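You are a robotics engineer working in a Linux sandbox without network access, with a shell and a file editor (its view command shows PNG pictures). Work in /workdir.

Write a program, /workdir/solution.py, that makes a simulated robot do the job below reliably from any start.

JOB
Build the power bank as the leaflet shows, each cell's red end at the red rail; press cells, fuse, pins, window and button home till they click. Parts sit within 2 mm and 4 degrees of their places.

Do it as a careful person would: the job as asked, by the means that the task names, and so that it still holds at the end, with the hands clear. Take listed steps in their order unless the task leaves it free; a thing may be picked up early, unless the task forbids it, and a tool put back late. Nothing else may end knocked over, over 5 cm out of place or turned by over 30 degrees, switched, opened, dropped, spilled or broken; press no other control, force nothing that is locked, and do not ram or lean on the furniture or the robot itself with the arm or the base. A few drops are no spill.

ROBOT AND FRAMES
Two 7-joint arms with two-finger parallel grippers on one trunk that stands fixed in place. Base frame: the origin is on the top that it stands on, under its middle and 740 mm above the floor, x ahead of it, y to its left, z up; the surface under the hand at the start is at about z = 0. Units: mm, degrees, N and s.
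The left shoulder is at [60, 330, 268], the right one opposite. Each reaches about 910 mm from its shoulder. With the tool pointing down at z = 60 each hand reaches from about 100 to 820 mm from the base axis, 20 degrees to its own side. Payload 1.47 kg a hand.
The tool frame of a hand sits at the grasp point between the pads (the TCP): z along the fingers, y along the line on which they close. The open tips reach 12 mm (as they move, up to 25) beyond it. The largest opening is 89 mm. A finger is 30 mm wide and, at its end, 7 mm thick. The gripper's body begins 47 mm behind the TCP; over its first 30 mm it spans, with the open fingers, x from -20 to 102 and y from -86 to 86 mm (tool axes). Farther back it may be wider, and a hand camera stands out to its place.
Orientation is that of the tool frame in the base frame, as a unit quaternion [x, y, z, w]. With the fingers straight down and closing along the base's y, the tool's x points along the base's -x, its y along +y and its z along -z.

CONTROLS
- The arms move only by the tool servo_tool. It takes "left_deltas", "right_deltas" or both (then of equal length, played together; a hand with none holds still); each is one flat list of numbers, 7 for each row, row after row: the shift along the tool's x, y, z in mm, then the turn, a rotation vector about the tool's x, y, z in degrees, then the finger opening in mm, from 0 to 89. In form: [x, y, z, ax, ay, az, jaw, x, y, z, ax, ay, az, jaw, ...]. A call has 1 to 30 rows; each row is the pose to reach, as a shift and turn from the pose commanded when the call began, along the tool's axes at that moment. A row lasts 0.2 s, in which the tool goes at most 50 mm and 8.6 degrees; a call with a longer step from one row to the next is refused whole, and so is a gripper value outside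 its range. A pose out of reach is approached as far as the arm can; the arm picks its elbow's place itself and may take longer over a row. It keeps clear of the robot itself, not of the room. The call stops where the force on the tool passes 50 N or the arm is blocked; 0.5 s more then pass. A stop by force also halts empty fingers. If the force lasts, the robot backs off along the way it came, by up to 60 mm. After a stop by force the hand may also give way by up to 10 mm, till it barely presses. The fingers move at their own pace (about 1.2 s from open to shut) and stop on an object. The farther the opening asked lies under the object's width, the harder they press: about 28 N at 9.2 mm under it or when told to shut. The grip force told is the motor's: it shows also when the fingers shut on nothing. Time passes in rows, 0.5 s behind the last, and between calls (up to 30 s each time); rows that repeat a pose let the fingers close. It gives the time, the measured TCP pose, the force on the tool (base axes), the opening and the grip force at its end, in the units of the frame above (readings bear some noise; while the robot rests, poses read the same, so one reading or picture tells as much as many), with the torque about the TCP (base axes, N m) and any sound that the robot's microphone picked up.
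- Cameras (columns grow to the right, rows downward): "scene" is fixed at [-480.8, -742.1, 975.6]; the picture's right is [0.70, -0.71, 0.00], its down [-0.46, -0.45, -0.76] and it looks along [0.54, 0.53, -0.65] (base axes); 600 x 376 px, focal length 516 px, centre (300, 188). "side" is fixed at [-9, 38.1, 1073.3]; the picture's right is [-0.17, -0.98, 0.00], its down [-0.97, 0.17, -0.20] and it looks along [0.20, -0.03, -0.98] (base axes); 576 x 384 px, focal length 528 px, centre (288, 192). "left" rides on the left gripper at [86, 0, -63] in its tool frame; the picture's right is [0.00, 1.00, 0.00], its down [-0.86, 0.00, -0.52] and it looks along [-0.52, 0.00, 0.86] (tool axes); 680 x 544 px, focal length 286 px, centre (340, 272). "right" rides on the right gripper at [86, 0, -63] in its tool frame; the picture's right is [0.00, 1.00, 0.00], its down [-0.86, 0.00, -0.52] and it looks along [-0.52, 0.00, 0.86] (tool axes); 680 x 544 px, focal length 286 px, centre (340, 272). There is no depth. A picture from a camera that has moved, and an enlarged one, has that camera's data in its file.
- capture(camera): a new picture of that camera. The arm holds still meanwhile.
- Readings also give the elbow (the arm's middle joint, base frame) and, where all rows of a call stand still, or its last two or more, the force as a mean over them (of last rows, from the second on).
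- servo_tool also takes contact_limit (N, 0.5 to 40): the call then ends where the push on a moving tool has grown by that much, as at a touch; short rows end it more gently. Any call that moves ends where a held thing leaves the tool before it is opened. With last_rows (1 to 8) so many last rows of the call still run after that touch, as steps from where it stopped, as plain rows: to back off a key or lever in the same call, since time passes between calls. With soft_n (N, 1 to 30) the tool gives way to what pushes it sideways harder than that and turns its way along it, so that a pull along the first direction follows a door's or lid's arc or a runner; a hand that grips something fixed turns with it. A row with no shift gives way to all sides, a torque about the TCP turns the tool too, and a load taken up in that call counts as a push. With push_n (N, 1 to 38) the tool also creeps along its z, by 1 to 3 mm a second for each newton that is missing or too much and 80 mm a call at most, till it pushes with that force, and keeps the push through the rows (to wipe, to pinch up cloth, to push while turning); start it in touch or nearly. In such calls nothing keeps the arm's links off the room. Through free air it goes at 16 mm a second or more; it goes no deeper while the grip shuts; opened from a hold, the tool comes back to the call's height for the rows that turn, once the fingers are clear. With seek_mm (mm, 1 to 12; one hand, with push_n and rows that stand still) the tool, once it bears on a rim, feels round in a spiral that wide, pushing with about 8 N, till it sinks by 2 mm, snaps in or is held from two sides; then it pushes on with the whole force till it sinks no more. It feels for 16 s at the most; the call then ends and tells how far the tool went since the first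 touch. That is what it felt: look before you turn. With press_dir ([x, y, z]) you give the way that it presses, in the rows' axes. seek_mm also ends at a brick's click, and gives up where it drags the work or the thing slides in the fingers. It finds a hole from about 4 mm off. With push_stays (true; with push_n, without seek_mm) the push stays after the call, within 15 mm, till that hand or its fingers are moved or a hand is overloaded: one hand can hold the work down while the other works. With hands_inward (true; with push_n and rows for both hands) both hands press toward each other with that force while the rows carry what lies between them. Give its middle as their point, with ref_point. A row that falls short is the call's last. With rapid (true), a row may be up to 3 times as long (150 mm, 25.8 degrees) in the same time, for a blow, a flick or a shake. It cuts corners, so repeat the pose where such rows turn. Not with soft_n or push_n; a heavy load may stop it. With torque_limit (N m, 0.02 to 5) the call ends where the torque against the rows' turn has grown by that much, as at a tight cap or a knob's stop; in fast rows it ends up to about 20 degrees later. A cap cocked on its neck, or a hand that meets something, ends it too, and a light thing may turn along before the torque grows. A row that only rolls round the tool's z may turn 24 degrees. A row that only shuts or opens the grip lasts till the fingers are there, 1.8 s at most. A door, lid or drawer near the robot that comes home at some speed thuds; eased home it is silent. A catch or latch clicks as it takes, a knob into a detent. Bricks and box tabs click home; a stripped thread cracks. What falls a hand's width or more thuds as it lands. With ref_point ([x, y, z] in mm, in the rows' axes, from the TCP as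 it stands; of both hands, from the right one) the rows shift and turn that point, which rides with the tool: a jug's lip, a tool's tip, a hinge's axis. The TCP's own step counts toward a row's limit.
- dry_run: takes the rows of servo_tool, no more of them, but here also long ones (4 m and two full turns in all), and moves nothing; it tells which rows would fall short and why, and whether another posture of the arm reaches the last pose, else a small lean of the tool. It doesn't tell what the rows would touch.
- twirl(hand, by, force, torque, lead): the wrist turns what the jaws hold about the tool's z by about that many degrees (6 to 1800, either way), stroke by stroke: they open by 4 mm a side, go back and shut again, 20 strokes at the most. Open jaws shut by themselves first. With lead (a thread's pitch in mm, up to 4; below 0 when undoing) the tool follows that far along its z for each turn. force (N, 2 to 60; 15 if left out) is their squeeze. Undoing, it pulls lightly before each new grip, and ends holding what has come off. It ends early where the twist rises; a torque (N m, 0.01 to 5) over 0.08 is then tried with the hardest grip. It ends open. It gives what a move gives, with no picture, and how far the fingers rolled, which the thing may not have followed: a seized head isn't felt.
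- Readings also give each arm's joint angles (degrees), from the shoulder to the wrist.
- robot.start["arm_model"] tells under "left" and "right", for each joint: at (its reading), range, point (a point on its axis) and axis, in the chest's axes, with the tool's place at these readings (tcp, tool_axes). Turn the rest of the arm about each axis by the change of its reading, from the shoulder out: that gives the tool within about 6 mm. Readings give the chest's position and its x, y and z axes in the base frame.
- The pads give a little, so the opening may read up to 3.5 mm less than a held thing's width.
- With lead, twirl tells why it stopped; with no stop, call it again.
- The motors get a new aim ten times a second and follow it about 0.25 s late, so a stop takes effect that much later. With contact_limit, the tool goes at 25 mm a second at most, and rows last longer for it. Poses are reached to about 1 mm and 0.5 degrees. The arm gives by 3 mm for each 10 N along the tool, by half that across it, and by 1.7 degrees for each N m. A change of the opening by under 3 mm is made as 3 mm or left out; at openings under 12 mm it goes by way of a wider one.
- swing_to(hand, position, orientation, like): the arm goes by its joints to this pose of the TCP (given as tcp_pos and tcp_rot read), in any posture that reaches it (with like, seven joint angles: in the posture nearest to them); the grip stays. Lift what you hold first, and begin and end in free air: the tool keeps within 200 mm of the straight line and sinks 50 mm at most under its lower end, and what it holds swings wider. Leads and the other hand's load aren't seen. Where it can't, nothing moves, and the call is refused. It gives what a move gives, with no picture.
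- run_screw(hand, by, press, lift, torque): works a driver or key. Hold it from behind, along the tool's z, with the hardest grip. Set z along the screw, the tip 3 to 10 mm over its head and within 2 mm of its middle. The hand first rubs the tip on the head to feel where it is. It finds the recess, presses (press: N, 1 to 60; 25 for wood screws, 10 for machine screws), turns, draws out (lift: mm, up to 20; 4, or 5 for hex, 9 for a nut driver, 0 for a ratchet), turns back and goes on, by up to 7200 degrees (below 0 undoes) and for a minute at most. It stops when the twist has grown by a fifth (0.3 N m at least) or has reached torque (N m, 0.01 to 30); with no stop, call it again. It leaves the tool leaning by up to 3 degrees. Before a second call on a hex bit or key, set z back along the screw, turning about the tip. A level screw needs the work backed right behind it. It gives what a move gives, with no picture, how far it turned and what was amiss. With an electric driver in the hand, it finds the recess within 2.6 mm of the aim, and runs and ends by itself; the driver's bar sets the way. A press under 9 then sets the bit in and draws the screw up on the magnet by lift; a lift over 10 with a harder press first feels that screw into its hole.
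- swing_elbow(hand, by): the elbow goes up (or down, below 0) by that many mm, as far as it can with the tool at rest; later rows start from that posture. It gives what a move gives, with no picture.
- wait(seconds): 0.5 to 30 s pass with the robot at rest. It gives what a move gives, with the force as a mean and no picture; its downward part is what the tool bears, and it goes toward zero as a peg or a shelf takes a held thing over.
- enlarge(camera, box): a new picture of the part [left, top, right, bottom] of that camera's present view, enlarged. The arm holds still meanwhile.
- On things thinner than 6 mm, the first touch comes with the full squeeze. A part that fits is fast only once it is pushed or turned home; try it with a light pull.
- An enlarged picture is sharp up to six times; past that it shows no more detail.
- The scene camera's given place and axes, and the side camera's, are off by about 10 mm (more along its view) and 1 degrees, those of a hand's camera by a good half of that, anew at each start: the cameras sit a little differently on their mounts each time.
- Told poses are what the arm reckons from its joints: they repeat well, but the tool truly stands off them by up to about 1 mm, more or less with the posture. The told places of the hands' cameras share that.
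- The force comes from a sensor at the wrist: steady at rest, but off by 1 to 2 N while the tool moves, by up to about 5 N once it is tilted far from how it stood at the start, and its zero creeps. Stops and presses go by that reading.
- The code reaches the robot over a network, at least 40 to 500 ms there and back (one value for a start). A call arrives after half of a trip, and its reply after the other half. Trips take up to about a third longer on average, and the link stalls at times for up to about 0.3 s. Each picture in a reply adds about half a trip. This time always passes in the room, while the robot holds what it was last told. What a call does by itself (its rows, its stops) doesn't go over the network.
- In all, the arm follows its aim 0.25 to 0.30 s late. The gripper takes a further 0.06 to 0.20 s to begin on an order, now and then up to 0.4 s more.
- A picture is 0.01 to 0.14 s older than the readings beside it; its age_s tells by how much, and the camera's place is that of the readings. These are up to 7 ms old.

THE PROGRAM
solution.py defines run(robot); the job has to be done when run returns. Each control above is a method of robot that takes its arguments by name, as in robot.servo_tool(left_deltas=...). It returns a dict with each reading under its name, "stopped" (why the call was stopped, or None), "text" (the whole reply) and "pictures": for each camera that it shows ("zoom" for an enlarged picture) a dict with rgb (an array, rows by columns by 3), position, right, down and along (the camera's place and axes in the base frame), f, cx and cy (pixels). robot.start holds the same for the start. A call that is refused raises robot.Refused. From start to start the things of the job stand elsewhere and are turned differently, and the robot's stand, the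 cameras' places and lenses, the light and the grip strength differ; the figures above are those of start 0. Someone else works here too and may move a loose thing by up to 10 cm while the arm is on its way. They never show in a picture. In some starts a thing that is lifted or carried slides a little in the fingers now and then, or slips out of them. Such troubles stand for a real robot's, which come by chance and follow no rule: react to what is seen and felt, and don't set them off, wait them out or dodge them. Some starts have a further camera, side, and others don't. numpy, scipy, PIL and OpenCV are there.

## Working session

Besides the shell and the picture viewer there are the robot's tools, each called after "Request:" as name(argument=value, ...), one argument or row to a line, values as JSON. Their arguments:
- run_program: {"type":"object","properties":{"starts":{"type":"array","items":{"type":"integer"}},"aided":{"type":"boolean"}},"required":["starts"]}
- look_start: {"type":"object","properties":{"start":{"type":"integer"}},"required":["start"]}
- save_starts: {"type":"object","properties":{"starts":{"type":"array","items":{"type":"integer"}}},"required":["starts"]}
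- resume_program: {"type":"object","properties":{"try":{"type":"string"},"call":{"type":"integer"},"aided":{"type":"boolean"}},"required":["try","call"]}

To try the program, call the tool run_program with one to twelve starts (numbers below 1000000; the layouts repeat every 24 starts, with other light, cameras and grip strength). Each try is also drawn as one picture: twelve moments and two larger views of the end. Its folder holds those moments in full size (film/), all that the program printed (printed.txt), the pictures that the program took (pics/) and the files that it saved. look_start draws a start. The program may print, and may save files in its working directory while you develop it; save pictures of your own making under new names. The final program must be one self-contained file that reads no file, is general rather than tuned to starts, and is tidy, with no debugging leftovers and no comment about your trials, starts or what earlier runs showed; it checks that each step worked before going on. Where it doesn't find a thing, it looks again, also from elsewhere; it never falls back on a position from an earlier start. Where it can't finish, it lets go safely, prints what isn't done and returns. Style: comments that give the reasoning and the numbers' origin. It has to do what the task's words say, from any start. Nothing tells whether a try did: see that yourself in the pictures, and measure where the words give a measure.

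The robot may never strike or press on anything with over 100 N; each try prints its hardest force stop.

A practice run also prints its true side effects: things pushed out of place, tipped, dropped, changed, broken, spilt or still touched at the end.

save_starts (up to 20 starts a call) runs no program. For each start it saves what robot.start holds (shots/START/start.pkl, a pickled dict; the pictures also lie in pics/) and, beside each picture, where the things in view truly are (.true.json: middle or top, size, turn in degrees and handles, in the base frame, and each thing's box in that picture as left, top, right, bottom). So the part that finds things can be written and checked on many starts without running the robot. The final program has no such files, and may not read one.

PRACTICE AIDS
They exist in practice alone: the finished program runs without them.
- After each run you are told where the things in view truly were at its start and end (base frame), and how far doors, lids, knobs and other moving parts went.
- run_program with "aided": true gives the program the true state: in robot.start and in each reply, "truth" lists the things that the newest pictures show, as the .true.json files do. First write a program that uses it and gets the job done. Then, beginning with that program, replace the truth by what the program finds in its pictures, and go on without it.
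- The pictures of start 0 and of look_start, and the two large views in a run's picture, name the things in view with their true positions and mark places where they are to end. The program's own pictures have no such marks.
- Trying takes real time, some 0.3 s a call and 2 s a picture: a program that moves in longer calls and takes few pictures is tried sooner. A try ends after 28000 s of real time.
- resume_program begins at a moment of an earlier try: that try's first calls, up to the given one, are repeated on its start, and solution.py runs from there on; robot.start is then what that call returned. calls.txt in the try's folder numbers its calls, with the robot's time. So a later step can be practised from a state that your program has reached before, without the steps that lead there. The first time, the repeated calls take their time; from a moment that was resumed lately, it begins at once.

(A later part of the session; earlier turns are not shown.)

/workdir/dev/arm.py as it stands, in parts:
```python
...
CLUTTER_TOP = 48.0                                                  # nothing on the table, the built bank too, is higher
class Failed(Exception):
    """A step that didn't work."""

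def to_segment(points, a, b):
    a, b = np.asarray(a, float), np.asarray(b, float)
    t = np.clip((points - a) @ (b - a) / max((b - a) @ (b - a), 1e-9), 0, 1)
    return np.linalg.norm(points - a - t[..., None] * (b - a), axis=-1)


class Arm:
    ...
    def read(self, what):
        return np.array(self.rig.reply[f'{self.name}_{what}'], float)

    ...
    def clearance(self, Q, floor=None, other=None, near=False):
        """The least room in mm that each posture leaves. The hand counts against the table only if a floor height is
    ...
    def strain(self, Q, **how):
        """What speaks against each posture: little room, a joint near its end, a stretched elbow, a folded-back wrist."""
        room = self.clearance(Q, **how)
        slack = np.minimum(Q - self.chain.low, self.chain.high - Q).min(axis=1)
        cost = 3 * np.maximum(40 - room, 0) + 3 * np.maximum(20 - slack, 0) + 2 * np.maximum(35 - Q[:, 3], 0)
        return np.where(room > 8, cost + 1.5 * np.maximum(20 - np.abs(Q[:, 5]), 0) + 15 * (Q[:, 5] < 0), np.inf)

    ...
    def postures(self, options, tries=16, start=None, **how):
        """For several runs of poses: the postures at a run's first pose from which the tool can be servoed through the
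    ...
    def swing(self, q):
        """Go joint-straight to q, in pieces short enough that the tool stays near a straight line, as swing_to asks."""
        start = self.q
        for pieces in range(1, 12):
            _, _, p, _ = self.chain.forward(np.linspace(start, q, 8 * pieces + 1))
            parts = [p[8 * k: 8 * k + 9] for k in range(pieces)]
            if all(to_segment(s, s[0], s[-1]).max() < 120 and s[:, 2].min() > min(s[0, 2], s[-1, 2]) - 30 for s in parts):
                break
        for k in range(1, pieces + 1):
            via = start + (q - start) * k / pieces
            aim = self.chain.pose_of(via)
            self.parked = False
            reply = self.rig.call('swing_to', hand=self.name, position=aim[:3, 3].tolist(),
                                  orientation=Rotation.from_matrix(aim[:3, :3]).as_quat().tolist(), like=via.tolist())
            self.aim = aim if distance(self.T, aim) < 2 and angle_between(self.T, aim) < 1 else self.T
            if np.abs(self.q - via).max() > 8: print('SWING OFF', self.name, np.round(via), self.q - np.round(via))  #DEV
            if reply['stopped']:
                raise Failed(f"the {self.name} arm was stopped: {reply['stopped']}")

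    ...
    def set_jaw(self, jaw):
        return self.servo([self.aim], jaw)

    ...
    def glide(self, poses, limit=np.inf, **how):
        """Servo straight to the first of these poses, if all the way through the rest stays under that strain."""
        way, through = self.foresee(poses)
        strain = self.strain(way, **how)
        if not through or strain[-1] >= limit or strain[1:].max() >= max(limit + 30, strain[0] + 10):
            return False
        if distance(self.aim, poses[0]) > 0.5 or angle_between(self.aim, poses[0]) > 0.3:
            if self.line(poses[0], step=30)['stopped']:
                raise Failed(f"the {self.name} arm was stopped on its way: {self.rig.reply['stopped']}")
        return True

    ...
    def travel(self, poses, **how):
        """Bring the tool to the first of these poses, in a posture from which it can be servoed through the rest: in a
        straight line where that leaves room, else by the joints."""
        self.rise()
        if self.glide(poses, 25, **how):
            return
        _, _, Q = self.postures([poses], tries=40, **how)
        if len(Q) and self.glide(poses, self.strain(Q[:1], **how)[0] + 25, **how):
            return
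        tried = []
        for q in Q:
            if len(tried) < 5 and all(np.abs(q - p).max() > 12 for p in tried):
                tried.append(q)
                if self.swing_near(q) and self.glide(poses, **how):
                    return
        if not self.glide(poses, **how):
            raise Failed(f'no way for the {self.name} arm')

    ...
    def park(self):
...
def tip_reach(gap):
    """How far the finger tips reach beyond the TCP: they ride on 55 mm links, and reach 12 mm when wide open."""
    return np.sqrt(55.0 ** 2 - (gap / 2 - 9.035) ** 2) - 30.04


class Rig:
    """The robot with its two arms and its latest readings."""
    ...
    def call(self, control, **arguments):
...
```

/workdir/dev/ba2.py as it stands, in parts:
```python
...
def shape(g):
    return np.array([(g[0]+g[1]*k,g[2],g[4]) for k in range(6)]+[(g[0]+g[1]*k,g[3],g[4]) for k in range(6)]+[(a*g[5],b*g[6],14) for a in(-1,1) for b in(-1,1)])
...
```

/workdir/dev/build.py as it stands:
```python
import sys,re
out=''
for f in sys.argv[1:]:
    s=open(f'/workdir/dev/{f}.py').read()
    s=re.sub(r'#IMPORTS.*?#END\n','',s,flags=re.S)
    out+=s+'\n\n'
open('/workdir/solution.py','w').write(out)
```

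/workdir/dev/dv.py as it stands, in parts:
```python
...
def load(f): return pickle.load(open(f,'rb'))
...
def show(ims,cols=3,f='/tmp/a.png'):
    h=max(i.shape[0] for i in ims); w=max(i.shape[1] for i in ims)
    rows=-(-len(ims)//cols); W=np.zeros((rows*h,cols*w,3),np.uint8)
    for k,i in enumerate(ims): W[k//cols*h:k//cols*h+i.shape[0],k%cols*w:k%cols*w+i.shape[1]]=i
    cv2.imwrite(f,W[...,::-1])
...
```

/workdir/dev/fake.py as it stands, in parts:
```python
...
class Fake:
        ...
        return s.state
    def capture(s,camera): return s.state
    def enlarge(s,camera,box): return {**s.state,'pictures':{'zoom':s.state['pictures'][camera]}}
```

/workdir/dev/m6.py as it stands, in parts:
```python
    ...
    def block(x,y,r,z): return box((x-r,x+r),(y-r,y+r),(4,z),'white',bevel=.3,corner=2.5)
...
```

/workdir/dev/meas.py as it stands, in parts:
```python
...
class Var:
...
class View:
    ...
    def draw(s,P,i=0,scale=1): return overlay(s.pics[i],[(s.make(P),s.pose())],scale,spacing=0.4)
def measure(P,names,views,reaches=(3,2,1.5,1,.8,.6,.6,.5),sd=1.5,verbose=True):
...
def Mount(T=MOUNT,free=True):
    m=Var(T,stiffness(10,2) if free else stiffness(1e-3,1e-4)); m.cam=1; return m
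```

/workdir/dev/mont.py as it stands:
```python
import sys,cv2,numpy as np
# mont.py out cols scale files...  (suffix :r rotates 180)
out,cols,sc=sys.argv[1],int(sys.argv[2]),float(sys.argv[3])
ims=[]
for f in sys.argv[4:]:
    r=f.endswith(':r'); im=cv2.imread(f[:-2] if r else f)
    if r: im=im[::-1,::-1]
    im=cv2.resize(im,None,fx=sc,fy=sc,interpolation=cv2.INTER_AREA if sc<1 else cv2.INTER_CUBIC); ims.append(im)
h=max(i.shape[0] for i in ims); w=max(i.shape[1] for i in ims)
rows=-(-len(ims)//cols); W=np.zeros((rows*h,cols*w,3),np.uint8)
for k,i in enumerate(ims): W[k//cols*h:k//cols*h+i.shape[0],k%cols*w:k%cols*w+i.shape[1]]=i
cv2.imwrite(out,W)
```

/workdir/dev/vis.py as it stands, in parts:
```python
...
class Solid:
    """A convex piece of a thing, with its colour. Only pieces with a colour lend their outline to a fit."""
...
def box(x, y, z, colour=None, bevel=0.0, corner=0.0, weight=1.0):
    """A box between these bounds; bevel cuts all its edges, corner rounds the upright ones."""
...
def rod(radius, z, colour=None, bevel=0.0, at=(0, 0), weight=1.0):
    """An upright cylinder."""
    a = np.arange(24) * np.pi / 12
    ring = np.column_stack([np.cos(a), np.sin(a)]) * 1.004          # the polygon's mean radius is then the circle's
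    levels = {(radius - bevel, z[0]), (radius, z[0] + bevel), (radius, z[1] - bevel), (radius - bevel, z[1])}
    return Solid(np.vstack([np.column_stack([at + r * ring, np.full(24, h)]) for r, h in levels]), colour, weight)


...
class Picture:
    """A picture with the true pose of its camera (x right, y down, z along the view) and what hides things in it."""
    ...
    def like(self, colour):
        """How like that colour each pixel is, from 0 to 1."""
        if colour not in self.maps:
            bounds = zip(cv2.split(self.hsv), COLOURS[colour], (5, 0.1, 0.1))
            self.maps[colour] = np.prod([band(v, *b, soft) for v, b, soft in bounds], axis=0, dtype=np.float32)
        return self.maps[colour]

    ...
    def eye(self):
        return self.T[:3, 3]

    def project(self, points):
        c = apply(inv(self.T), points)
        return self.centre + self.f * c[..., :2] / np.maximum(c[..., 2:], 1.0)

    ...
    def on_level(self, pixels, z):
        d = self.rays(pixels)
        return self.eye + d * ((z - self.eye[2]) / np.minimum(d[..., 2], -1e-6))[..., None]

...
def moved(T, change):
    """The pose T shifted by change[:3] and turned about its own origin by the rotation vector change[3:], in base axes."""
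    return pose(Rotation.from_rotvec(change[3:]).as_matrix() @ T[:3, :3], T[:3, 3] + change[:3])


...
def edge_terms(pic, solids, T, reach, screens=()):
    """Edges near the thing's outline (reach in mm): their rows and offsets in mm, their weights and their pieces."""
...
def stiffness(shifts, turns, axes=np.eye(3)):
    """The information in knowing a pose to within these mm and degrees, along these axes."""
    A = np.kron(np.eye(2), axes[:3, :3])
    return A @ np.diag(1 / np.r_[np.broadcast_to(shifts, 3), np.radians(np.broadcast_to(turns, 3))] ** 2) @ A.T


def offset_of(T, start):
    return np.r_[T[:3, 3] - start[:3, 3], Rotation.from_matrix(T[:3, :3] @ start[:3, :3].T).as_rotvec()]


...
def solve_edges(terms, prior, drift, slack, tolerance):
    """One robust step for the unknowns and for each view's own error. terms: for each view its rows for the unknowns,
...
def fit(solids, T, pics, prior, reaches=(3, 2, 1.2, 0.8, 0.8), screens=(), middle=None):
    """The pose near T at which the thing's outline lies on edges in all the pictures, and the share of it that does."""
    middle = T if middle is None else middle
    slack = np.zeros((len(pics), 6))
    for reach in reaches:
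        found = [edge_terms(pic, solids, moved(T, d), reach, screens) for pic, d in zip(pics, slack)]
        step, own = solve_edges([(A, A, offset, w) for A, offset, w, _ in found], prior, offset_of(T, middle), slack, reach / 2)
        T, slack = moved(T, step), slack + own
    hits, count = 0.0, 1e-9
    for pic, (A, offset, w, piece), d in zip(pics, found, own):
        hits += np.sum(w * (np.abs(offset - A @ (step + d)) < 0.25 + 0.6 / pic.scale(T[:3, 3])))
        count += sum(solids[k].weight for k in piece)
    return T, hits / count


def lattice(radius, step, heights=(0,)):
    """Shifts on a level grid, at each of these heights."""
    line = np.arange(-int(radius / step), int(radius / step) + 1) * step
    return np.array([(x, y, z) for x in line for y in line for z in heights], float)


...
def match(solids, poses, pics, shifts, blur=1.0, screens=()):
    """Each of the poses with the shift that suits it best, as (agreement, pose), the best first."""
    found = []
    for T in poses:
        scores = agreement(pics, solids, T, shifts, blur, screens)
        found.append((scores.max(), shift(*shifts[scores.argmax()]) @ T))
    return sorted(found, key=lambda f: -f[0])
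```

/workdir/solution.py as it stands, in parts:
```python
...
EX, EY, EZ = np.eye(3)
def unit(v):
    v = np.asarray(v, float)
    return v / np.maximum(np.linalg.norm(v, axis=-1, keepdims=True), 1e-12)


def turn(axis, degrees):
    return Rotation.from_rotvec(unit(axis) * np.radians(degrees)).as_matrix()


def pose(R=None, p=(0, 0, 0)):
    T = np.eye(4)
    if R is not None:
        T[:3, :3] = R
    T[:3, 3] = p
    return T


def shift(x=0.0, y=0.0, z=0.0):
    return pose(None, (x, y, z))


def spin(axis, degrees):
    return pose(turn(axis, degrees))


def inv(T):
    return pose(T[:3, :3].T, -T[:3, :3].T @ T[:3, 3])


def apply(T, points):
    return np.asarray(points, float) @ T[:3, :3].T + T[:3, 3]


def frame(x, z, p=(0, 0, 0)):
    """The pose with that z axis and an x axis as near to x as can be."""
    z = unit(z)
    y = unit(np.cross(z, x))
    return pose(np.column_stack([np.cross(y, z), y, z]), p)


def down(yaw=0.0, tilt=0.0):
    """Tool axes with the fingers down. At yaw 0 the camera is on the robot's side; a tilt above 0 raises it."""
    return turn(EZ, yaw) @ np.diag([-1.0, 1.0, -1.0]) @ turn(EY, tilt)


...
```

View /tmp/a.png

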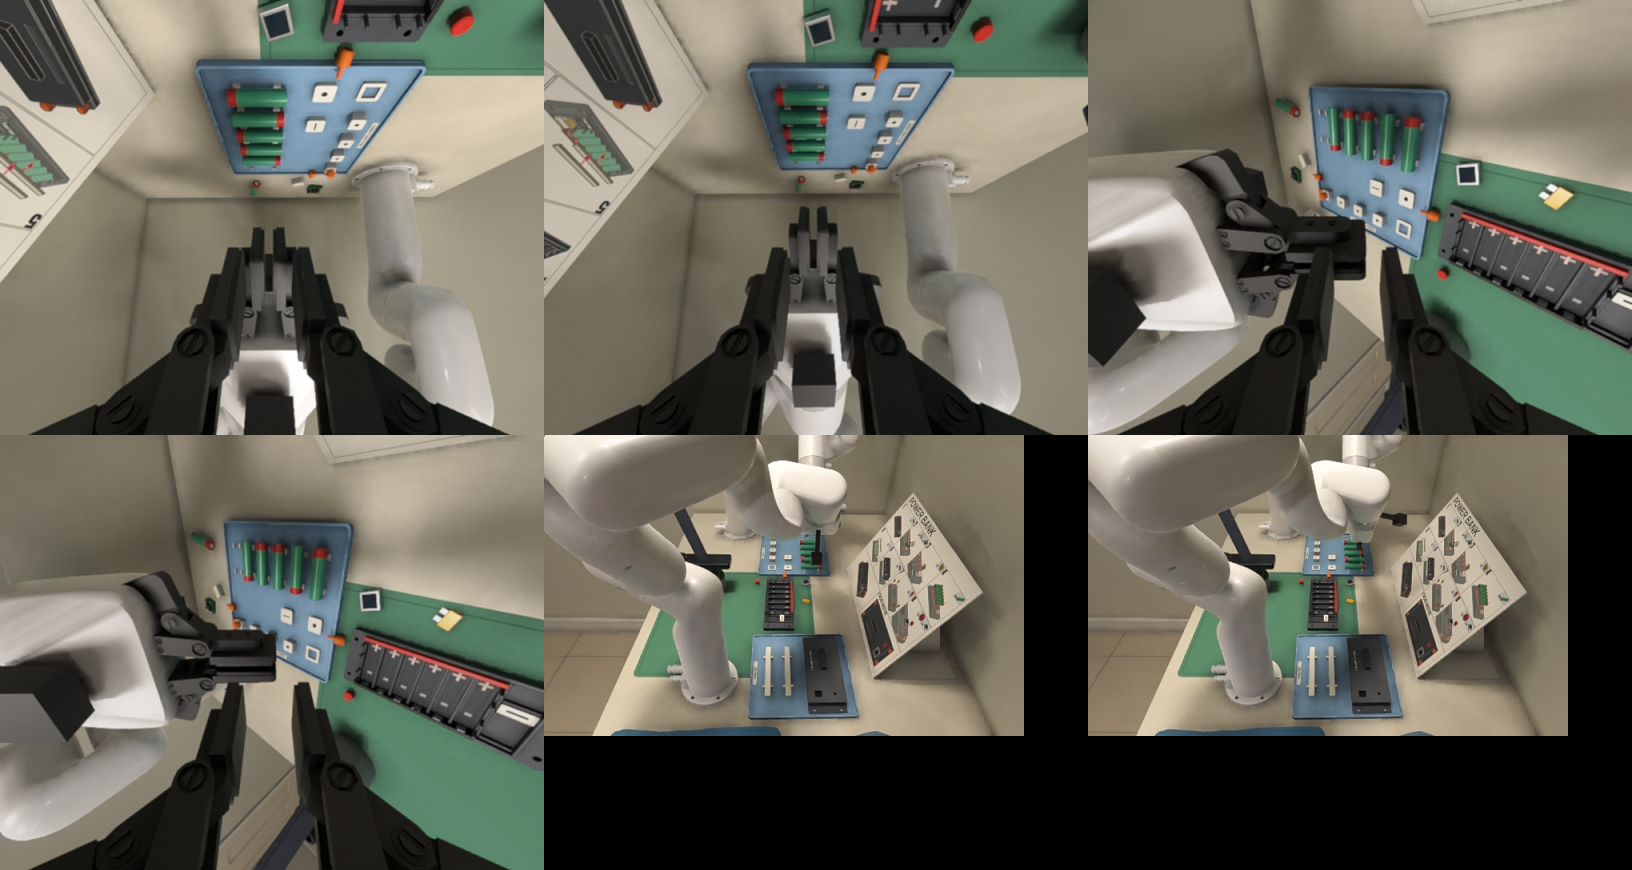

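```bash
cd /workdir/dev; cat > shapes.py <<'EOF'
#IMPORTS
from arm import *
#END
import functools

# The things' shapes in mm, measured in close pictures. Each frame is the case's once the part is at its place: x towards
# the fuse holder, y towards the red rail, z up.
SIDES = (-1, 1)
BAYS = -72.05 + 22.2 * np.arange(6)
CORNERS = [(96.5 * a, 28.0 * b) for a in SIDES for b in SIDES]


def mark(x, y, z, colour, weight=1.0):
    """A patch or an opening in a level face."""
    return box(x, y, (z, z + 0.04), colour, weight=weight)


def hole(radius, at, z, colour='edge', weight=1.0):
    return rod(radius, (z, z + 0.04), colour, at=at, weight=weight)


CASE = ([box((-86, 86), (-41, 41), (0, 3)), box((-84.6, 51.5), (33.2, 37.6), (3, 18), 'red', bevel=0.5),
         box((-84.6, 51.5), (-37.6, -33.2), (3, 18), bevel=0.5), box((81.4, 84.6), (-36, 36), (3, 14), bevel=0.5),
         box((52, 54.2), (-35.5, 35.8), (3, 9)), box((55, 81), (2.7, 13.3), (3, 10.9)),
         box((55, 81), (2.7, 13.3), (10.9, 11), 'white', corner=1), mark((60.5, 75.5), (7.07, 8.93), 11, 'edge')]
        + [box((54.2, 81.4), y, (3, 9)) for y in ((-35.5, -33.5), (-0.2, 1.8), (13.9, 15.9), (33.8, 35.8))]
        + [box((86 * a, 104 * a), (-41, 41), (0, 12), 'grey', bevel=0.3, corner=3) for a in SIDES]
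        + [box((-86, 86), (38 * a, 41 * a), (0, 12), 'grey', bevel=0.3, weight=0.3) for a in SIDES]
        + [hole(2.87, at, 12, 'black') for at in CORNERS]
        + [box((x - 1.5, x + 1.5), (-33.2, 33.2), (3, 12), bevel=0.4) for x in np.r_[BAYS - 11.1, BAYS[-1] + 11.1]]
        + [box((x - 1.4, x + 1.4), (y - 1.4, y + 1.4), (12, 25)) for x in (-83.15, 50.05) for y in (-27.9, -12.1, 12.1, 27.9)]
        + [mark((x - a, x + a), (y - b, y + b), 3, 'white') for x in BAYS
           for y, a, b in ((21.85, 5.93, 1.33), (21.85, 1.33, 5.93), (-18.5, 3.28, 1.55))])
LID = ([box((-87.9, 87.9), (-41, 41), (0, 18), 'grey', bevel=0.5, corner=3),
        box((-47.6, 7.6), (-6.5, 6.5), (17, 27.3), 'edge', bevel=0.8, corner=1.5),
        mark((60, 75.9), (-25.75, -9.8), 18, 'edge', 2), hole(3.2, (67.9, 18.05), 18, weight=2)]
       + [box((84 * a, 104 * a), (-41, 41), (0, 3.5), 'grey', bevel=0.3, corner=3) for a in SIDES]
       + [hole(3.3, at, 3.5) for at in CORNERS])
BOARD = ([box((-13, 13), (-16, 16), (0, 8), 'pcb', bevel=0.4), box((-9, 9), (-6.5, 6), (8, 14), 'black', bevel=0.4),
          box((-12.5, -4.5), (7.7, 15.7), (8, 15), 'grey', bevel=0.8)]
         + [box((0.7 * a, 12.2 * a), (-16, -8), (8, 14), 'metal', bevel=0.2) for a in SIDES])
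TORCH = [box((-13, 13), (-8, 8), (0, 15), 'white', bevel=0.8), box((-9.5, 9.5), (4.5, 8.2), (11, 15.2), 'yellow', bevel=0.6, weight=2)]
FUSE = ([box((-9.5, 9.5), (-2.5, 2.5), (0, 12.2), 'yellow', bevel=0.6)]
        + [box((2.15 * a, 7.1 * a), (-0.4, 0.4), (-6.4, 0.5), 'edge') for a in SIDES])
CELL = [rod(9, (-32.5, 22.5), 'green'), rod(9, (22.5, 32.5), 'red', weight=1.5)]
PAD = [box((-67, 67), (-6, 6), (0, 5), 'white', bevel=0.4)]
PIN = [rod(7, (0, 14), 'orange', bevel=1), rod(2.5, (-11, 1), 'orange', bevel=0.6, weight=1.5)]
WINDOW = [box((-12, 12), (-12, 12), (0, 5), 'edge', bevel=0.5, corner=1), mark((-8.9, 8.9), (-8.9, 8.9), 5, 'black', 2),
          box((-7.5, 7.5), (-7.5, 7.5), (-4.5, 0.5), 'edge')]
BUTTON = [rod(7.5, (0, 9.3), 'red', bevel=1), rod(2.8, (-3.3, 1), 'red', bevel=0.4)]


def tray(a, b):
    """A tray with these half sides: its floor is 4 mm high, its rim 9."""
    return ([box((-a, a), (-b, b), (0, 4), corner=6)]
            + [box((s * (a - 3), s * a), (5 - b, b - 5), (0, 9), 'edge', weight=0.3) for s in SIDES]
            + [box((5 - a, a - 5), (s * (b - 3), s * b), (0, 9), 'edge', weight=0.3) for s in SIDES])


def stand(x, y, a, b, top):
    """A white stand on a tray; only its top is bright enough to go by."""
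    return [box((x - a, x + a), (y - b, y + b), (4, top - 0.1)), box((x - a, x + a), (y - b, y + b), (top - 0.1, top), 'white', corner=min(a, b) / 4)]


PARTS_TRAY = tray(115, 125) + sum([stand(-71.5, -45 + 45 * k, 10, 10, 16) for k in range(4)]
                                  + [stand(-71.5, -90, 13, 13, 9), stand(-19.5, -90, 12, 12, 9), stand(-19.5, -35, 12, 12, 12)]
                                  + [stand(55.5 + 22 * a, -89 + 36 * k + 9 * b, 4, 1.5, 9) for k in range(6) for a in SIDES for b in SIDES], [])
LID_TRAY = tray(113, 112) + sum([stand(x, 40 * a, 12, 3, 11) for x in (-75, -30) for a in SIDES], [])


@functools.lru_cache(None)
def fingers(gap):
    """The fingers at this opening, in the tool frame: pad, plate, rib and the linkage behind them."""
    tip, half = tip_reach(gap), gap / 2
    return [solid for a in SIDES for solid in (
        box((-15, 15), (a * half, a * (half + 3)), (tip - 36, tip - 1.5), 'black', bevel=0.6),
        box((-16, 16), (a * (half + 2), a * (half + 6.8)), (tip - 37, tip), 'black', bevel=0.3),
        box((-7.5, 7.5), (a * (half + 6), a * (half + 14)), (tip - 37, tip - 10.5), 'black', bevel=0.3),
        box((-17, 19), (a * (half + 2), a * (half + 24)), (tip - 75, tip - 32)))]
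EOF
cat > eye.py <<'EOF'
#IMPORTS
from shapes import *
#END

ON_TABLE = stiffness((10, 10, 0.3), (0.02, 0.02, 10))


def told_camera(shot):
    axes = np.array([shot['right'], shot['down'], shot['along']]).T
    return pose(Rotation.from_matrix(axes).as_matrix(), shot['position'])


class Hand(Arm):
    """An arm with its camera."""

    def __init__(self, rig, name):
        super().__init__(rig, name)
        self.lens = rig.robot.start['pictures'][name]
        self.told_mount = self.mount = inv(self.T) @ told_camera(self.lens)
        self.finger_pictures = []

    def develop(self, shot):
        # the camera's axes are told with more digits than the tool's quaternion
        tool = pose((told_camera(shot) @ inv(self.told_mount))[:3, :3], self.T[:3, 3])
        screens = [(fingers(round(hand.gap, 1)), T) for hand, T in ((self, tool), (self.other, self.other.T))]
        pic = Picture(shot, tool @ self.mount, screens)
        pic.tool = tool
        keep(self, shot, pic)  #DEV
        return pic

    def enlarged(self, box):
        return self.rig.call('enlarge', camera=self.name, box=[int(round(v)) for v in box])['pictures']['zoom']

    def picture(self, points=None):
        """A picture of the whole view, or enlarged (up to six times) to just hold these points."""
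        if points is None:
            return self.develop(self.rig.call('capture', camera=self.name)['pictures'][self.name])
        size = np.array(self.lens['rgb'].shape[1::-1])
        c = apply(inv(self.T @ self.mount), points)
        pixels = np.clip((self.lens['cx'], self.lens['cy']) + self.lens['f'] * c[:, :2] / np.maximum(c[:, 2:], 1), 0, size)
        low, high = pixels.min(axis=0), pixels.max(axis=0)
        half = size / 2 * np.clip(((high - low) / size).max(), 1 / 6, 1)
        middle = np.clip((low + high) / 2, half, size - half)
        return self.develop(self.enlarged([*(middle - half), *(middle + half)]))

    def panorama(self):
        """The whole view at twice the detail, from four enlarged quarters."""
        h, w = self.lens['rgb'].shape[:2]
        tiles = [[self.enlarged([u, v, u + w / 2, v + h / 2]) for u in (0, w / 2)] for v in (0, h / 2)]
        return self.develop({**tiles[0][0], 'rgb': np.vstack([np.hstack([tile['rgb'] for tile in row]) for row in tiles])})

    def facing(self, point, far, yaw, tilt, above=0.2):
        """The tool pose from which the camera sees the point from that far, above the fingers in its picture."""
        axes = down(yaw, tilt)
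        return pose(axes, np.asarray(point, float) - axes @ apply(self.mount, far * unit((0, -above, 1))))

    def go_to_any(self, poses):
        """Go to the one of these poses that is easiest to reach."""
        self.other.park()
        _, run, _ = self.postures([[T] for T in poses], tries=8, floor=CLUTTER_TOP)
        for k in list(dict.fromkeys(run))[:3]:
            try:
                return self.travel([poses[k]])
            except NoWay:
                pass
        raise NoWay(f'no viewpoint for the {self.name} camera')

    def find_fingers(self):
        """Place the camera by the two finger tips, seen against the bare wall ahead."""
        self.travel([pose(down(0, -40), (400, 170 * self.chain.side, 385))])
        for jaw in (89, 20):
            self.set_jaw(jaw)
            solids = fingers(round(self.gap, 1))
            if jaw == 89:
                pic = self.picture()
                pic.screens = []
                cube = np.array([(x, y, z) for x, y, _ in lattice(14, 2) for z in range(-14, 15, 2)]) @ pic.tool[:3, :3].T
                T = match(solids, [pic.tool], [pic], cube, blur=1.5)[0][1]
                self.mount = inv(T) @ pic.T
            tips = [s.points for s in solids[1::4]]
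            for points in tips if jaw == 89 else [np.vstack(tips)]:
                pic = self.picture(apply(self.T, np.vstack([points + d for d in (-6, 6)])))
                pic.screens, pic.solids = [], solids
                self.finger_pictures.append(pic)
        self.calibrate()

    def calibrate(self, case=None, pics=()):
        """Fit the camera's place on the hand to the finger pictures and, with the case's pose, to pictures of the case."""
        case = first = np.eye(4) if case is None else case
        prior = np.zeros((12, 12))
        prior[:6, :6], prior[6:, 6:] = stiffness(8, 0.7), ON_TABLE                # the cameras sit off by about that much
        views = self.finger_pictures + list(pics)
        slack = np.zeros((len(views), 6))
        for reach in (3, 2, 1.5, 1, 0.7, 0.7):
            terms = []
            for pic, own in zip(views, slack):
                pic.T = pic.tool @ self.mount
                on_case = pic in pics
                T = moved(case, own) if on_case else pic.tool
                A, offset, weight, _ = edge_terms(pic, CASE if on_case else pic.solids, T, reach)
                R = pic.T[:3, :3]
                by_mount = -A @ np.block([[R, np.cross(R.T, T[:3, 3] - pic.eye).T], [np.zeros((3, 3)), R]])
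                terms.append((np.hstack([by_mount, A * on_case]), A * on_case, offset, weight))
            drift = np.r_[offset_of(inv(self.told_mount) @ self.mount, np.eye(4)), offset_of(case, first)]
            step, own = solve_edges(terms, prior, drift, slack, reach / 2)
            self.mount, case, slack = self.mount @ moved(np.eye(4), step[:6]), moved(case, step[6:]), slack + own
        for pic in views:
            pic.T = pic.tool @ self.mount
        print(self.name, 'mount', (self.mount - self.told_mount)[:3, 3], np.degrees(drift[3:6]), 'slack', slack[:, :3].std(0))  #DEV
        return case
EOF
python3 - <<'EOF'
s=open('arm.py').read()
s=s.replace('''def to_segment(''','''class NoWay(Failed):
    """An arm can't get there."""


def to_segment(''',1).replace("raise Failed(f'no way","raise NoWay(f'no way")
open('arm.py','w').write(s)
s=open('vis.py').read()
s+='''

def patches(pic, colour, z, known=(), thin=0.0):
    """The patches of a colour that the known things don't explain, as if they lay at height z: each one's middle,
    length, width and direction in degrees. What is thinner than thin mm is left out."""
    mask = (pic.like(colour) > 0.5).astype(np.uint8)
    scale = pic.f / pic.eye[2]
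    for solids, T in (*known, *pic.screens):
        for solid in solids:
            points = apply(T, solid.points)
            if apply(inv(pic.T), points)[:, 2].min() > 5:
                hull = cv2.convexHull(np.clip(pic.project(points), -1e4, 1e4).round().astype(np.int32))
                cv2.fillConvexPoly(mask, hull, 0)
                cv2.polylines(mask, [hull], True, 0, int(3 * scale) + 1)
    if thin:
        mask = cv2.morphologyEx(mask, cv2.MORPH_OPEN, cv2.getStructuringElement(cv2.MORPH_ELLIPSE, (int(thin * scale) | 1,) * 2))
    found = []
    for contour in cv2.findContours(mask, cv2.RETR_EXTERNAL, cv2.CHAIN_APPROX_SIMPLE)[0]:
        middle, size, angle = cv2.minAreaRect(np.clip(pic.on_level(contour[:, 0], z)[:, :2], -1e4, 1e4).astype(np.float32))
        found.append((np.array([*middle, z]), max(size), min(size), angle + 90 * (size[1] > size[0])))
    return found
'''
open('vis.py','w').write(s)
EOF
cat > util.py <<'EOF'
import pickle,time,builtins,os
np.set_printoptions(precision=2,suppress=True,linewidth=200)
_log=open('log.txt','w')
def print(*a,**k): builtins.print(*a,**k,file=_log,flush=True)
KNOWN=('clock','left_','right_','chest','left joints','right joints')
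def brief(r,h,tag=''):
    t=[l for l in r['text'].split('\n') if not l.startswith(KNOWN)]
    print(tag,round(r['clock'],1),h,r[h+'_tcp_pos'],'F',r[h+'_force'],'gap',r[h+'_finger_gap'],r[h+'_finger_force'],t or '')
_n=[0]; TAG=['']
def keep(hand,shot,pic):
    _n[0]+=1; name=f'p{_n[0]:03d}_{hand.name[0]}_{TAG[0]}'
    d={k:v for k,v in shot.items() if k!='rgb'}; d.update(tool=pic.tool,mount=hand.mount,told=hand.told_mount,gap=hand.gap,oT=hand.other.T,ogap=hand.other.gap,hand=hand.name)
    pickle.dump(d,open(name+'.pkl','wb')); cv2.imwrite(name+'.png',shot['rgb'][...,::-1]); pic.name=name
EOF
cat > x1.py <<'EOF'
def find_case(pic):
    best=(0,None)
    for c,l,w,a in patches(pic,'red',18):
        if l>90 and w<25 and 50<c[0]<400:
            f=match(CASE,[pose(turn(EZ,a+b+d),c)@shift(16.5,-35.4,-18) for b in(0,180) for d in(-2,0,2)],[pic],lattice(12,2),blur=1.5)[0]
            print('rail',c,l,w,a,f[0])
            if f[0]>best[0]: best=f
    return fit(CASE,best[1],[pic],ON_TABLE)[0]
def run(robot):
    rig=Rig(robot,Hand); L,R=rig.arms
    TAG[0]='f'
    for h in rig.arms: h.find_fingers(); h.set_jaw(89)
    for h in (R,L):
        TAG[0]='over'
        h.go_to_any([h.facing((220,-90,0),300,y,t,0.1) for y in range(-180,180,30) for t in (15,25)])
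        case=find_case(h.picture()); print(case[:3,3]); pics=[]
        TAG[0]='case'
        for y in (0,90,180,270):
            try: h.go_to_any([h.facing(case[:3,3],190,y+d,t) for d in(-30,0,30) for t in (-10,0,10)])
            except NoWay: print('noway',y); continue
            p=h.picture(apply(case,[(x,yy,10) for x in(-112,112) for yy in(-49,49)])); pics.append(p)
        case=h.calibrate(case,pics); print(case[:3,3],rig.reply['clock'])
        TAG[0]='sur'
        for P in ([(260,-300,0)] if h is R else [(260,-40,0),(260,170,0),(250,340,0)]):
            h.go_to_any([h.facing(P,270,y,t,0.1) for y in range(-180,180,30) for t in (15,25)]); h.panorama(); print(h.T[:3,3],h.q)
    if SIDE:
        TAG[0]='side'; L.set_jaw(30); L.travel([pose(down(0,-45),(330,60,200))])
        L.parked=True
        P=apply(L.T,(0,0,10))
        opts=[R.facing(P,170,y,t) for y in (0,) for t in (0,)]
        for d in ((0,-1,0),(0,-1,.5),(.7,-.7,-.3),(.7,-.7,.6)):
            d=unit(d); poses=[]
            for x in np.random.default_rng(0).normal(size=(24,3)):
                C=frame(x,-d,P+d*170)@spin(EX,-11); poses.append(C@inv(R.mount))
            try: R.go_to_any(poses)
            except NoWay: print('noway',d); continue
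            R.picture(P+32*np.vstack([np.eye(3),-np.eye(3)]))
    print(rig.reply['clock'])
SIDE=True
EOF
python3 - <<'EOF'
s=open('/workdir/dev/fake.py').read()
s=s.replace("def capture(s,camera): return s.state","def capture(s,camera): return {**s.state,'pictures':{camera:s.shot(camera)}}\n    def shot(s,c):\n        p=dict(s.start['pictures'][c]); T=lambda st: pose(Rotation.from_quat(st[c+'_tcp_rot']).as_matrix(),st[c+'_tcp_pos'])\n        C=T(s.state)@inv(T(s.start))@pose(np.array([p['right'],p['down'],p['along']]).T,p['position']); p.update(right=C[:3,0],down=C[:3,1],along=C[:3,2],position=C[:3,3]); return p")
s=s.replace("s.state['pictures'][camera]}}","s.shot(camera)}}")
open('/workdir/dev/fake.py','w').write(s)
EOF
cat > dry.py <<'EOF'
import sys,os,runpy
from fake import *
os.makedirs('/tmp/dry',exist_ok=True); os.chdir('/tmp/dry')
g={}; exec(open('/workdir/solution.py').read(),g)
g['find_case']=lambda pic: pose(turn(EZ,-90),(213,-70,0)); g['keep']=lambda *a:0
g['Hand'].calibrate=lambda s,case=None,pics=():case; g['match']=lambda s,p,*a,**k:[(1,p[0])]
try: g['run'](Fake(int(sys.argv[1]) if len(sys.argv)>1 else 2))
finally: print(open('log.txt').read())
EOF
python3 build.py kin vis arm shapes eye util x1; time python3 dry.py
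```

```text
[213. -70.   0.]
[213. -70.   0.] 26.399999999999963
[ 276.08 -308.71  181.99] [  63.87  -68.81  -53.82  153.66  -34.71   89.96 -107.73]
[213. -70.   0.]
[213. -70.   0.] 46.40000000000009
[215.93 -64.29 176.62] [-15.26 -31.78  87.72 126.75   8.34  60.02  96.12]
[259.   119.69 176.62] [-17.09 -40.92  66.69 139.63  17.84  77.56 121.01]
[274.28 295.94 176.62] [-27.69 -46.99  47.65 153.79  12.62  78.16 120.28]
noway [ 0.68 -0.68 -0.29]
64.00000000000023

real	0m4.681s
user	0m4.572s
sys	0m0.257s
```

Request:
run_program(
  starts=[2,5],
)

```text
start 2: the program ran to its end; ended at 107 s after 69 calls; force stops 0; side effects: none; picture: runs/015_start2/film.png
truly, at the start (base frame, mm): power bank case middle [213.0, -70.0, 13.0], turned -90.0 degrees; socket board middle [193.0, 397.0, 8.0], turned -101.0 degrees; torch module middle [238.0, 350.0, 8.0], turned 31.0 degrees; cell pad middle [236.0, -306.0, 14.0], turned -89.0 degrees; cell pad middle [191.0, -307.0, 14.0], turned -89.0 degrees; power bank lid middle [318.0, -304.0, 18.0], turned -89.0 degrees; flat fuse middle [292.0, -56.0, 3.0], turned -19.0 degrees; round cell middle [335.0, 386.0, 9.0], turned 168.0 degrees; round cell middle [313.0, 239.0, 14.0], turned 90.0 degrees; round cell middle [313.0, 203.0, 14.0], turned -90.0 degrees; round cell middle [313.0, 167.0, 14.0], turned -90.0 degrees; round cell middle [313.0, 131.0, 14.0], turned 90.0 degrees; round cell middle [313.0, 95.0, 14.0], turned -90.0 degrees; corner pin middle [216.0, 305.0, 11.0], turned -89.0 degrees; corner pin middle [187.0, 275.0, 18.0], turned -125.0 degrees; corner pin middle [180.0, 295.0, 11.0], turned 131.0 degrees
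truly, at the end (base frame, mm): power bank case middle [213.0, -70.0, 13.0], turned -90.0 degrees; socket board middle [193.0, 397.0, 8.0], turned -101.0 degrees; torch module middle [238.0, 350.0, 8.0], turned 31.0 degrees; cell pad middle [236.0, -306.0, 14.0], turned -89.0 degrees; cell pad middle [191.0, -307.0, 14.0], turned -89.0 degrees; power bank lid middle [318.0, -304.0, 18.0], turned -89.0 degrees; flat fuse middle [292.0, -56.0, 3.0], turned -19.0 degrees; round cell middle [335.0, 386.0, 9.0], turned 168.0 degrees; round cell middle [313.0, 239.0, 14.0], turned 90.0 degrees; round cell middle [313.0, 203.0, 14.0], turned -90.0 degrees; round cell middle [313.0, 167.0, 14.0], turned -90.0 degrees; round cell middle [313.0, 131.0, 14.0], turned 90.0 degrees; round cell middle [313.0, 95.0, 14.0], turned -90.0 degrees; corner pin middle [216.0, 305.0, 11.0], turned -89.0 degrees; corner pin middle [187.0, 275.0, 18.0], turned -125.0 degrees; corner pin middle [180.0, 295.0, 11.0], turned 131.0 degrees

start 5: the program crashed; ended at 0 s after 0 calls; force stops 0; side effects: none; picture: runs/015_start5/film.png
truly, at the start (base frame, mm): power bank case middle [192.0, -70.0, 13.0], turned -90.0 degrees; socket board middle [375.0, 376.0, 8.0], turned 36.0 degrees; torch module middle [243.0, 208.0, 12.0], turned -90.0 degrees; cell pad middle [228.0, -312.0, 14.0], turned -90.0 degrees; cell pad middle [183.0, -312.0, 14.0], turned -90.0 degrees; power bank lid middle [310.0, -312.0, 18.0], turned -90.0 degrees; flat fuse middle [243.0, 148.0, 15.0], turned -90.0 degrees; round cell middle [194.0, 423.0, 9.0], turned 151.0 degrees; round cell middle [356.0, 267.0, 13.0], turned -11.0 degrees; round cell middle [318.0, 201.0, 14.0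], turned -90.0 degrees; round cell middle [318.0, 165.0, 14.0], turned -90.0 degrees; round cell middle [318.0, 129.0, 14.0], turned 90.0 degrees; round cell middle [318.0, 93.0, 14.0], turned -90.0 degrees; corner pin middle [332.0, 327.0, 7.0], turned -29.0 degrees; corner pin middle [202.0, 359.0, 7.0], turned -8.0 degrees; corner pin middle [287.0, 257.0, 11.0], turned -119.0 degrees
truly, at the end (base frame, mm): power bank case middle [192.0, -70.0, 13.0], turned -90.0 degrees; socket board middle [375.0, 376.0, 8.0], turned 36.0 degrees; torch module middle [243.0, 208.0, 12.0], turned -90.0 degrees; cell pad middle [228.0, -312.0, 14.0], turned -90.0 degrees; cell pad middle [183.0, -312.0, 14.0], turned -90.0 degrees; power bank lid middle [310.0, -312.0, 18.0], turned -90.0 degrees; flat fuse middle [243.0, 148.0, 15.0], turned -90.0 degrees; round cell middle [194.0, 423.0, 9.0], turned 151.0 degrees; round cell middle [356.0, 267.0, 13.0], turned -11.0 degrees; round cell middle [318.0, 201.0, 14.0], turned -90.0 degrees; round cell middle [318.0, 165.0, 14.0], turned -90.0 degrees; round cell middle [318.0, 129.0, 14.0], turned 90.0 degrees; round cell middle [318.0, 93.0, 14.0], turned -90.0 degrees; corner pin middle [332.0, 327.0, 7.0], turned -29.0 degrees; corner pin middle [202.0, 359.0, 7.0], turned -8.0 degrees; corner pin middle [287.0, 257.0, 11.0], turned -119.0 degrees
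Traceback (most recent call last):
  File "solution.py", line 1027, in run
    for h in rig.arms: h.find_fingers(); h.set_jaw(89)
                       ~~~~~~~~~~~~~~^^
  File "solution.py", line 958, in find_fingers
    self.travel([pose(down(0, -40), (400, 170 * self.chain.side, 385))])
    ~~~~~~~~~~~^^^^^^^^^^^^^^^^^^^^^^^^^^^^^^^^^^^^^^^^^^^^^^^^^^^^^^^^^
  File "solution.py", line 774, in travel
    raise NoWay(f'no way for the {self.name} arm')
<run_path>.NoWay: no way for the left arm
```

```bash
cd /workdir/dev; python3 - <<'EOF'
s=open('arm.py').read()
s=s.replace("""        strain = self.strain(way, **how)
        if not through or strain[-1] >= limit or strain[1:].max() >= max(limit + 30, strain[0] + 10):
            return False
""","""        strain, room = self.strain(way, **how), self.clearance(way, **how)
        tight = strain >= limit + 30
        leaving = np.logical_and.accumulate(tight & (room > min(room[0] - 3, 8)))          # a tight start may be left
        if not through or strain[-1] >= limit or (tight & ~leaving).any():
            return False
""")
open('arm.py','w').write(s)
EOF
python3 build.py kin vis arm shapes eye util x1; for s in 0 1 3 4 5 6 7 8 9 10 11 12; do python3 dry.py $s 2>&1 | tail -1; done | tr '\n' ' '; cd ../runs/015_start2; cat log.txt; ls *.png | tr '\n' ' '; python3 ../../dev/mont.py /tmp/a.png 3 0.9 *side.png
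```

```text
 NoWay: no way for the left arm   NoWay: no way for the left arm NoWay: no way for the left arm  NoWay: no way for the left arm     left mount [2.01 2.72 1.42] [-0.38  0.17  0.53] slack [0. 0. 0.]
right mount [-4.05  1.79  2.1 ] [-0.35  0.13  0.24] slack [0. 0. 0.]
rail [248.22 -56.37  18.  ] 136.90505981445312 8.522525787353516 90.25789001584053 0.6816073670197589
[213.88 -72.05   0.04]
right mount [-4.49  1.88  1.46] [0.11 0.09 0.26] slack [0.1  0.13 0.09]
[213.06 -70.31   0.28] 43.4
[ 271.2 -309.3  184. ] [  62.   -68.7  -52.3  154.4  -33.5   89.9 -108.5]
rail [247.81 -52.08  18.  ] 136.67160034179688 8.265241622924805 89.23538208007812 0.6488483927622221
[213.76 -68.34   0.07]
left mount [1.71 2.61 0.81] [0.02 0.23 0.47] slack [0.16 0.13 0.15]
[212.69 -70.09   0.33] 70.3
[239.4 -46.4 183.1] [-13.8 -32.2  78.3 130.1  19.2  59.3  82.3]
[254.8 117.8 176. ] [-20.4 -48.1  68.9 139.3  23.6  80.3 115.7]
[271.5 292.9 176.1] [-31.9 -51.5  51.7 153.6  17.   80.  116.2]
noway [ 0.68 -0.68 -0.29]
106.1
film.png p001_l_f.png p002_l_f.png p003_l_f.png p004_l_f.png p005_r_f.png p006_r_f.png p007_r_f.png p008_r_f.png p009_r_over.png p010_r_case.png p011_r_case.png p012_r_case.png p013_r_case.png p014_r_sur.png p015_l_over.png p016_l_case.png p017_l_case.png p018_l_case.png p019_l_case.png p020_l_sur.png p021_l_sur.png p022_l_sur.png p023_r_side.png p024_r_side.png p025_r_side.png 
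```

View /tmp/a.png

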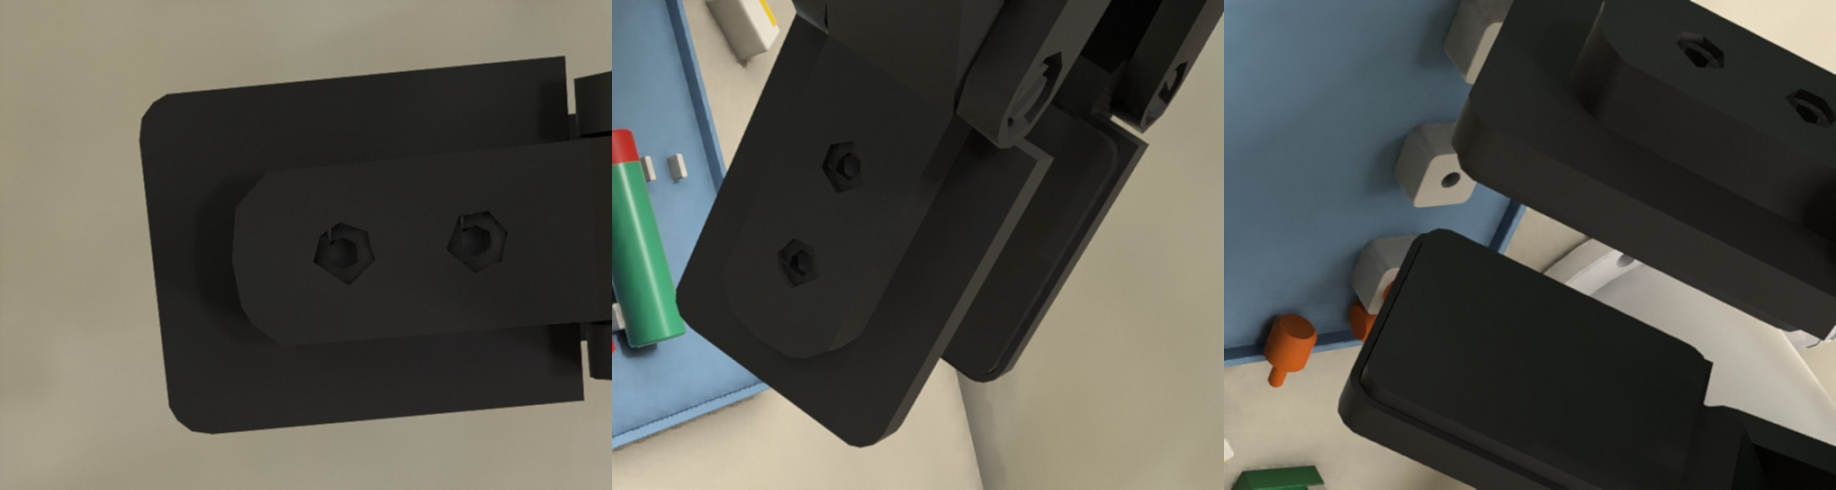

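```bash
cd /workdir/dev; cat >> dv.py <<'EOF'
def lp(f,mount=None):
    f=f[:-4]; d=load(f+'.pkl'); d['rgb']=cv2.imread(f+'.png')[...,::-1].copy(); d['T']=d['tool']
    pic=Picture(d,d['tool']@(d['mount'] if mount is None else mount)); pic.tool=d['tool']; pic.d=d; pic.name=f.split('/')[-1]; return pic
EOF
cat > m9.py <<'EOF'
from meas import *
import meas,functools
from arm import tip_reach
meas.tool=lambda p:p['tool']
R='/workdir/runs/015_start2/'
G=lambda pat:[lp(f) for f in sorted(glob.glob(R+pat+'.png'))]
def tongue(w,y,z,r,colour):
    pts=[(s*(w-r+r*np.cos(a)),yy,z[1]-r+r*np.sin(a)) for s in(-1,1) for yy in y for a in np.linspace(0,np.pi/2,4)]+[(s*w,yy,z[0]) for s in(-1,1) for yy in y]
    return Solid(np.array(pts),colour)
@functools.cache
def mk(gap):
    def make(P):
        tip=tip_reach(gap)+P['t0']; h=gap/2+P['g0']
        return [s for a in(-1,1) for s in (tongue(P['pw'],(a*h,a*(h+3)),(tip-P['pb'],tip-P['pin']),P['pr'],'black'),tongue(P['fw'],(a*(h+P['pt']),a*(h+P['ft'])),(tip-P['back'],tip),P['fr'],'black'),
          tongue(P['rw'],(a*(h+6),a*(h+P['rt'])),(tip-45,tip-P['rib']),P['rr'],'black'),box((-17,19),(a*(h+2),a*(h+24)),(tip-75,tip-P['back']+3)))]
    return make
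P=dict(t0=0,g0=0,pw=15,pb=38,pin=1,pr=3,fw=16,pt=2,ft=6.8,back=40,fr=4,rw=8,rt=13.5,rib=8,rr=6)
side=G('*side'); ML=Mount(G('*l_sur')[0].d['mount']); MR=Mount(side[0].d['mount'])
for m in (ML,MR): m.prior=stiffness(.5,.1)
D=Var(side[0].d['oT'],stiffness(1.5,.3))
sv=[View(mk(p.d['ogap']),D,MR,[p.d]) for p in side]
fv=[View(mk(p.d['gap']),None,M,[p.d]) for M,h in((ML,'l'),(MR,'r')) for p in G(f'*{h}_f')]
measure(P,[],sv+fv,reaches=(3,2,1.5))
P=measure(P,list(P),sv+fv,reaches=(1.5,1.5,1,1,.7,.5,.5)); print(side[0].d['oT'][:3,3])
show([v.draw(P) for v in sv+fv[1:4]],3)
EOF
python3 m9.py; python3 dry.py 1 2>&1 | tail -12
```

```text
{}
 T [330.19  60.4  198.85] [-179.74   45.19 -179.73] slack [0.11 0.53 0.47]
 mount [-4.47  1.27  1.47] [0.24 0.2  0.16]
 mount [2.06 3.68 1.92] [0.07 0.24 0.45]
{'t0': -0.41, 'g0': 0.19, 'pw': 14.69, 'pb': 37.46, 'pin': 1.21, 'pr': 2.86, 'fw': 15.96, 'pt': 1.95, 'ft': 6.86, 'back': 39.83, 'fr': 3.81, 'rw': 7.78, 'rt': 13.86, 'rib': 7.88, 'rr': 5.5}
 T [330.65  59.42 199.17] [-179.41   44.96 -179.37] slack [0.12 0.04 0.15]
 mount [-3.69  1.45  0.84] [0.05 0.12 0.16]
 mount [2.79 3.68 1.06] [0.03 0.24 0.45]
[330.   59.8 199.5]

Traceback (most recent call last):
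  File "/workdir/dev/dry.py", line 7, in <module>
    try: g['run'](Fake(int(sys.argv[1]) if len(sys.argv)>1 else 2))
         ~~~~~~~~^^^^^^^^^^^^^^^^^^^^^^^^^^^^^^^^^^^^^^^^^^^^^^^^^^
  File "<string>", line 1029, in run
  File "<string>", line 960, in find_fingers
  File "<string>", line 776, in travel
NoWay: no way for the left arm
```

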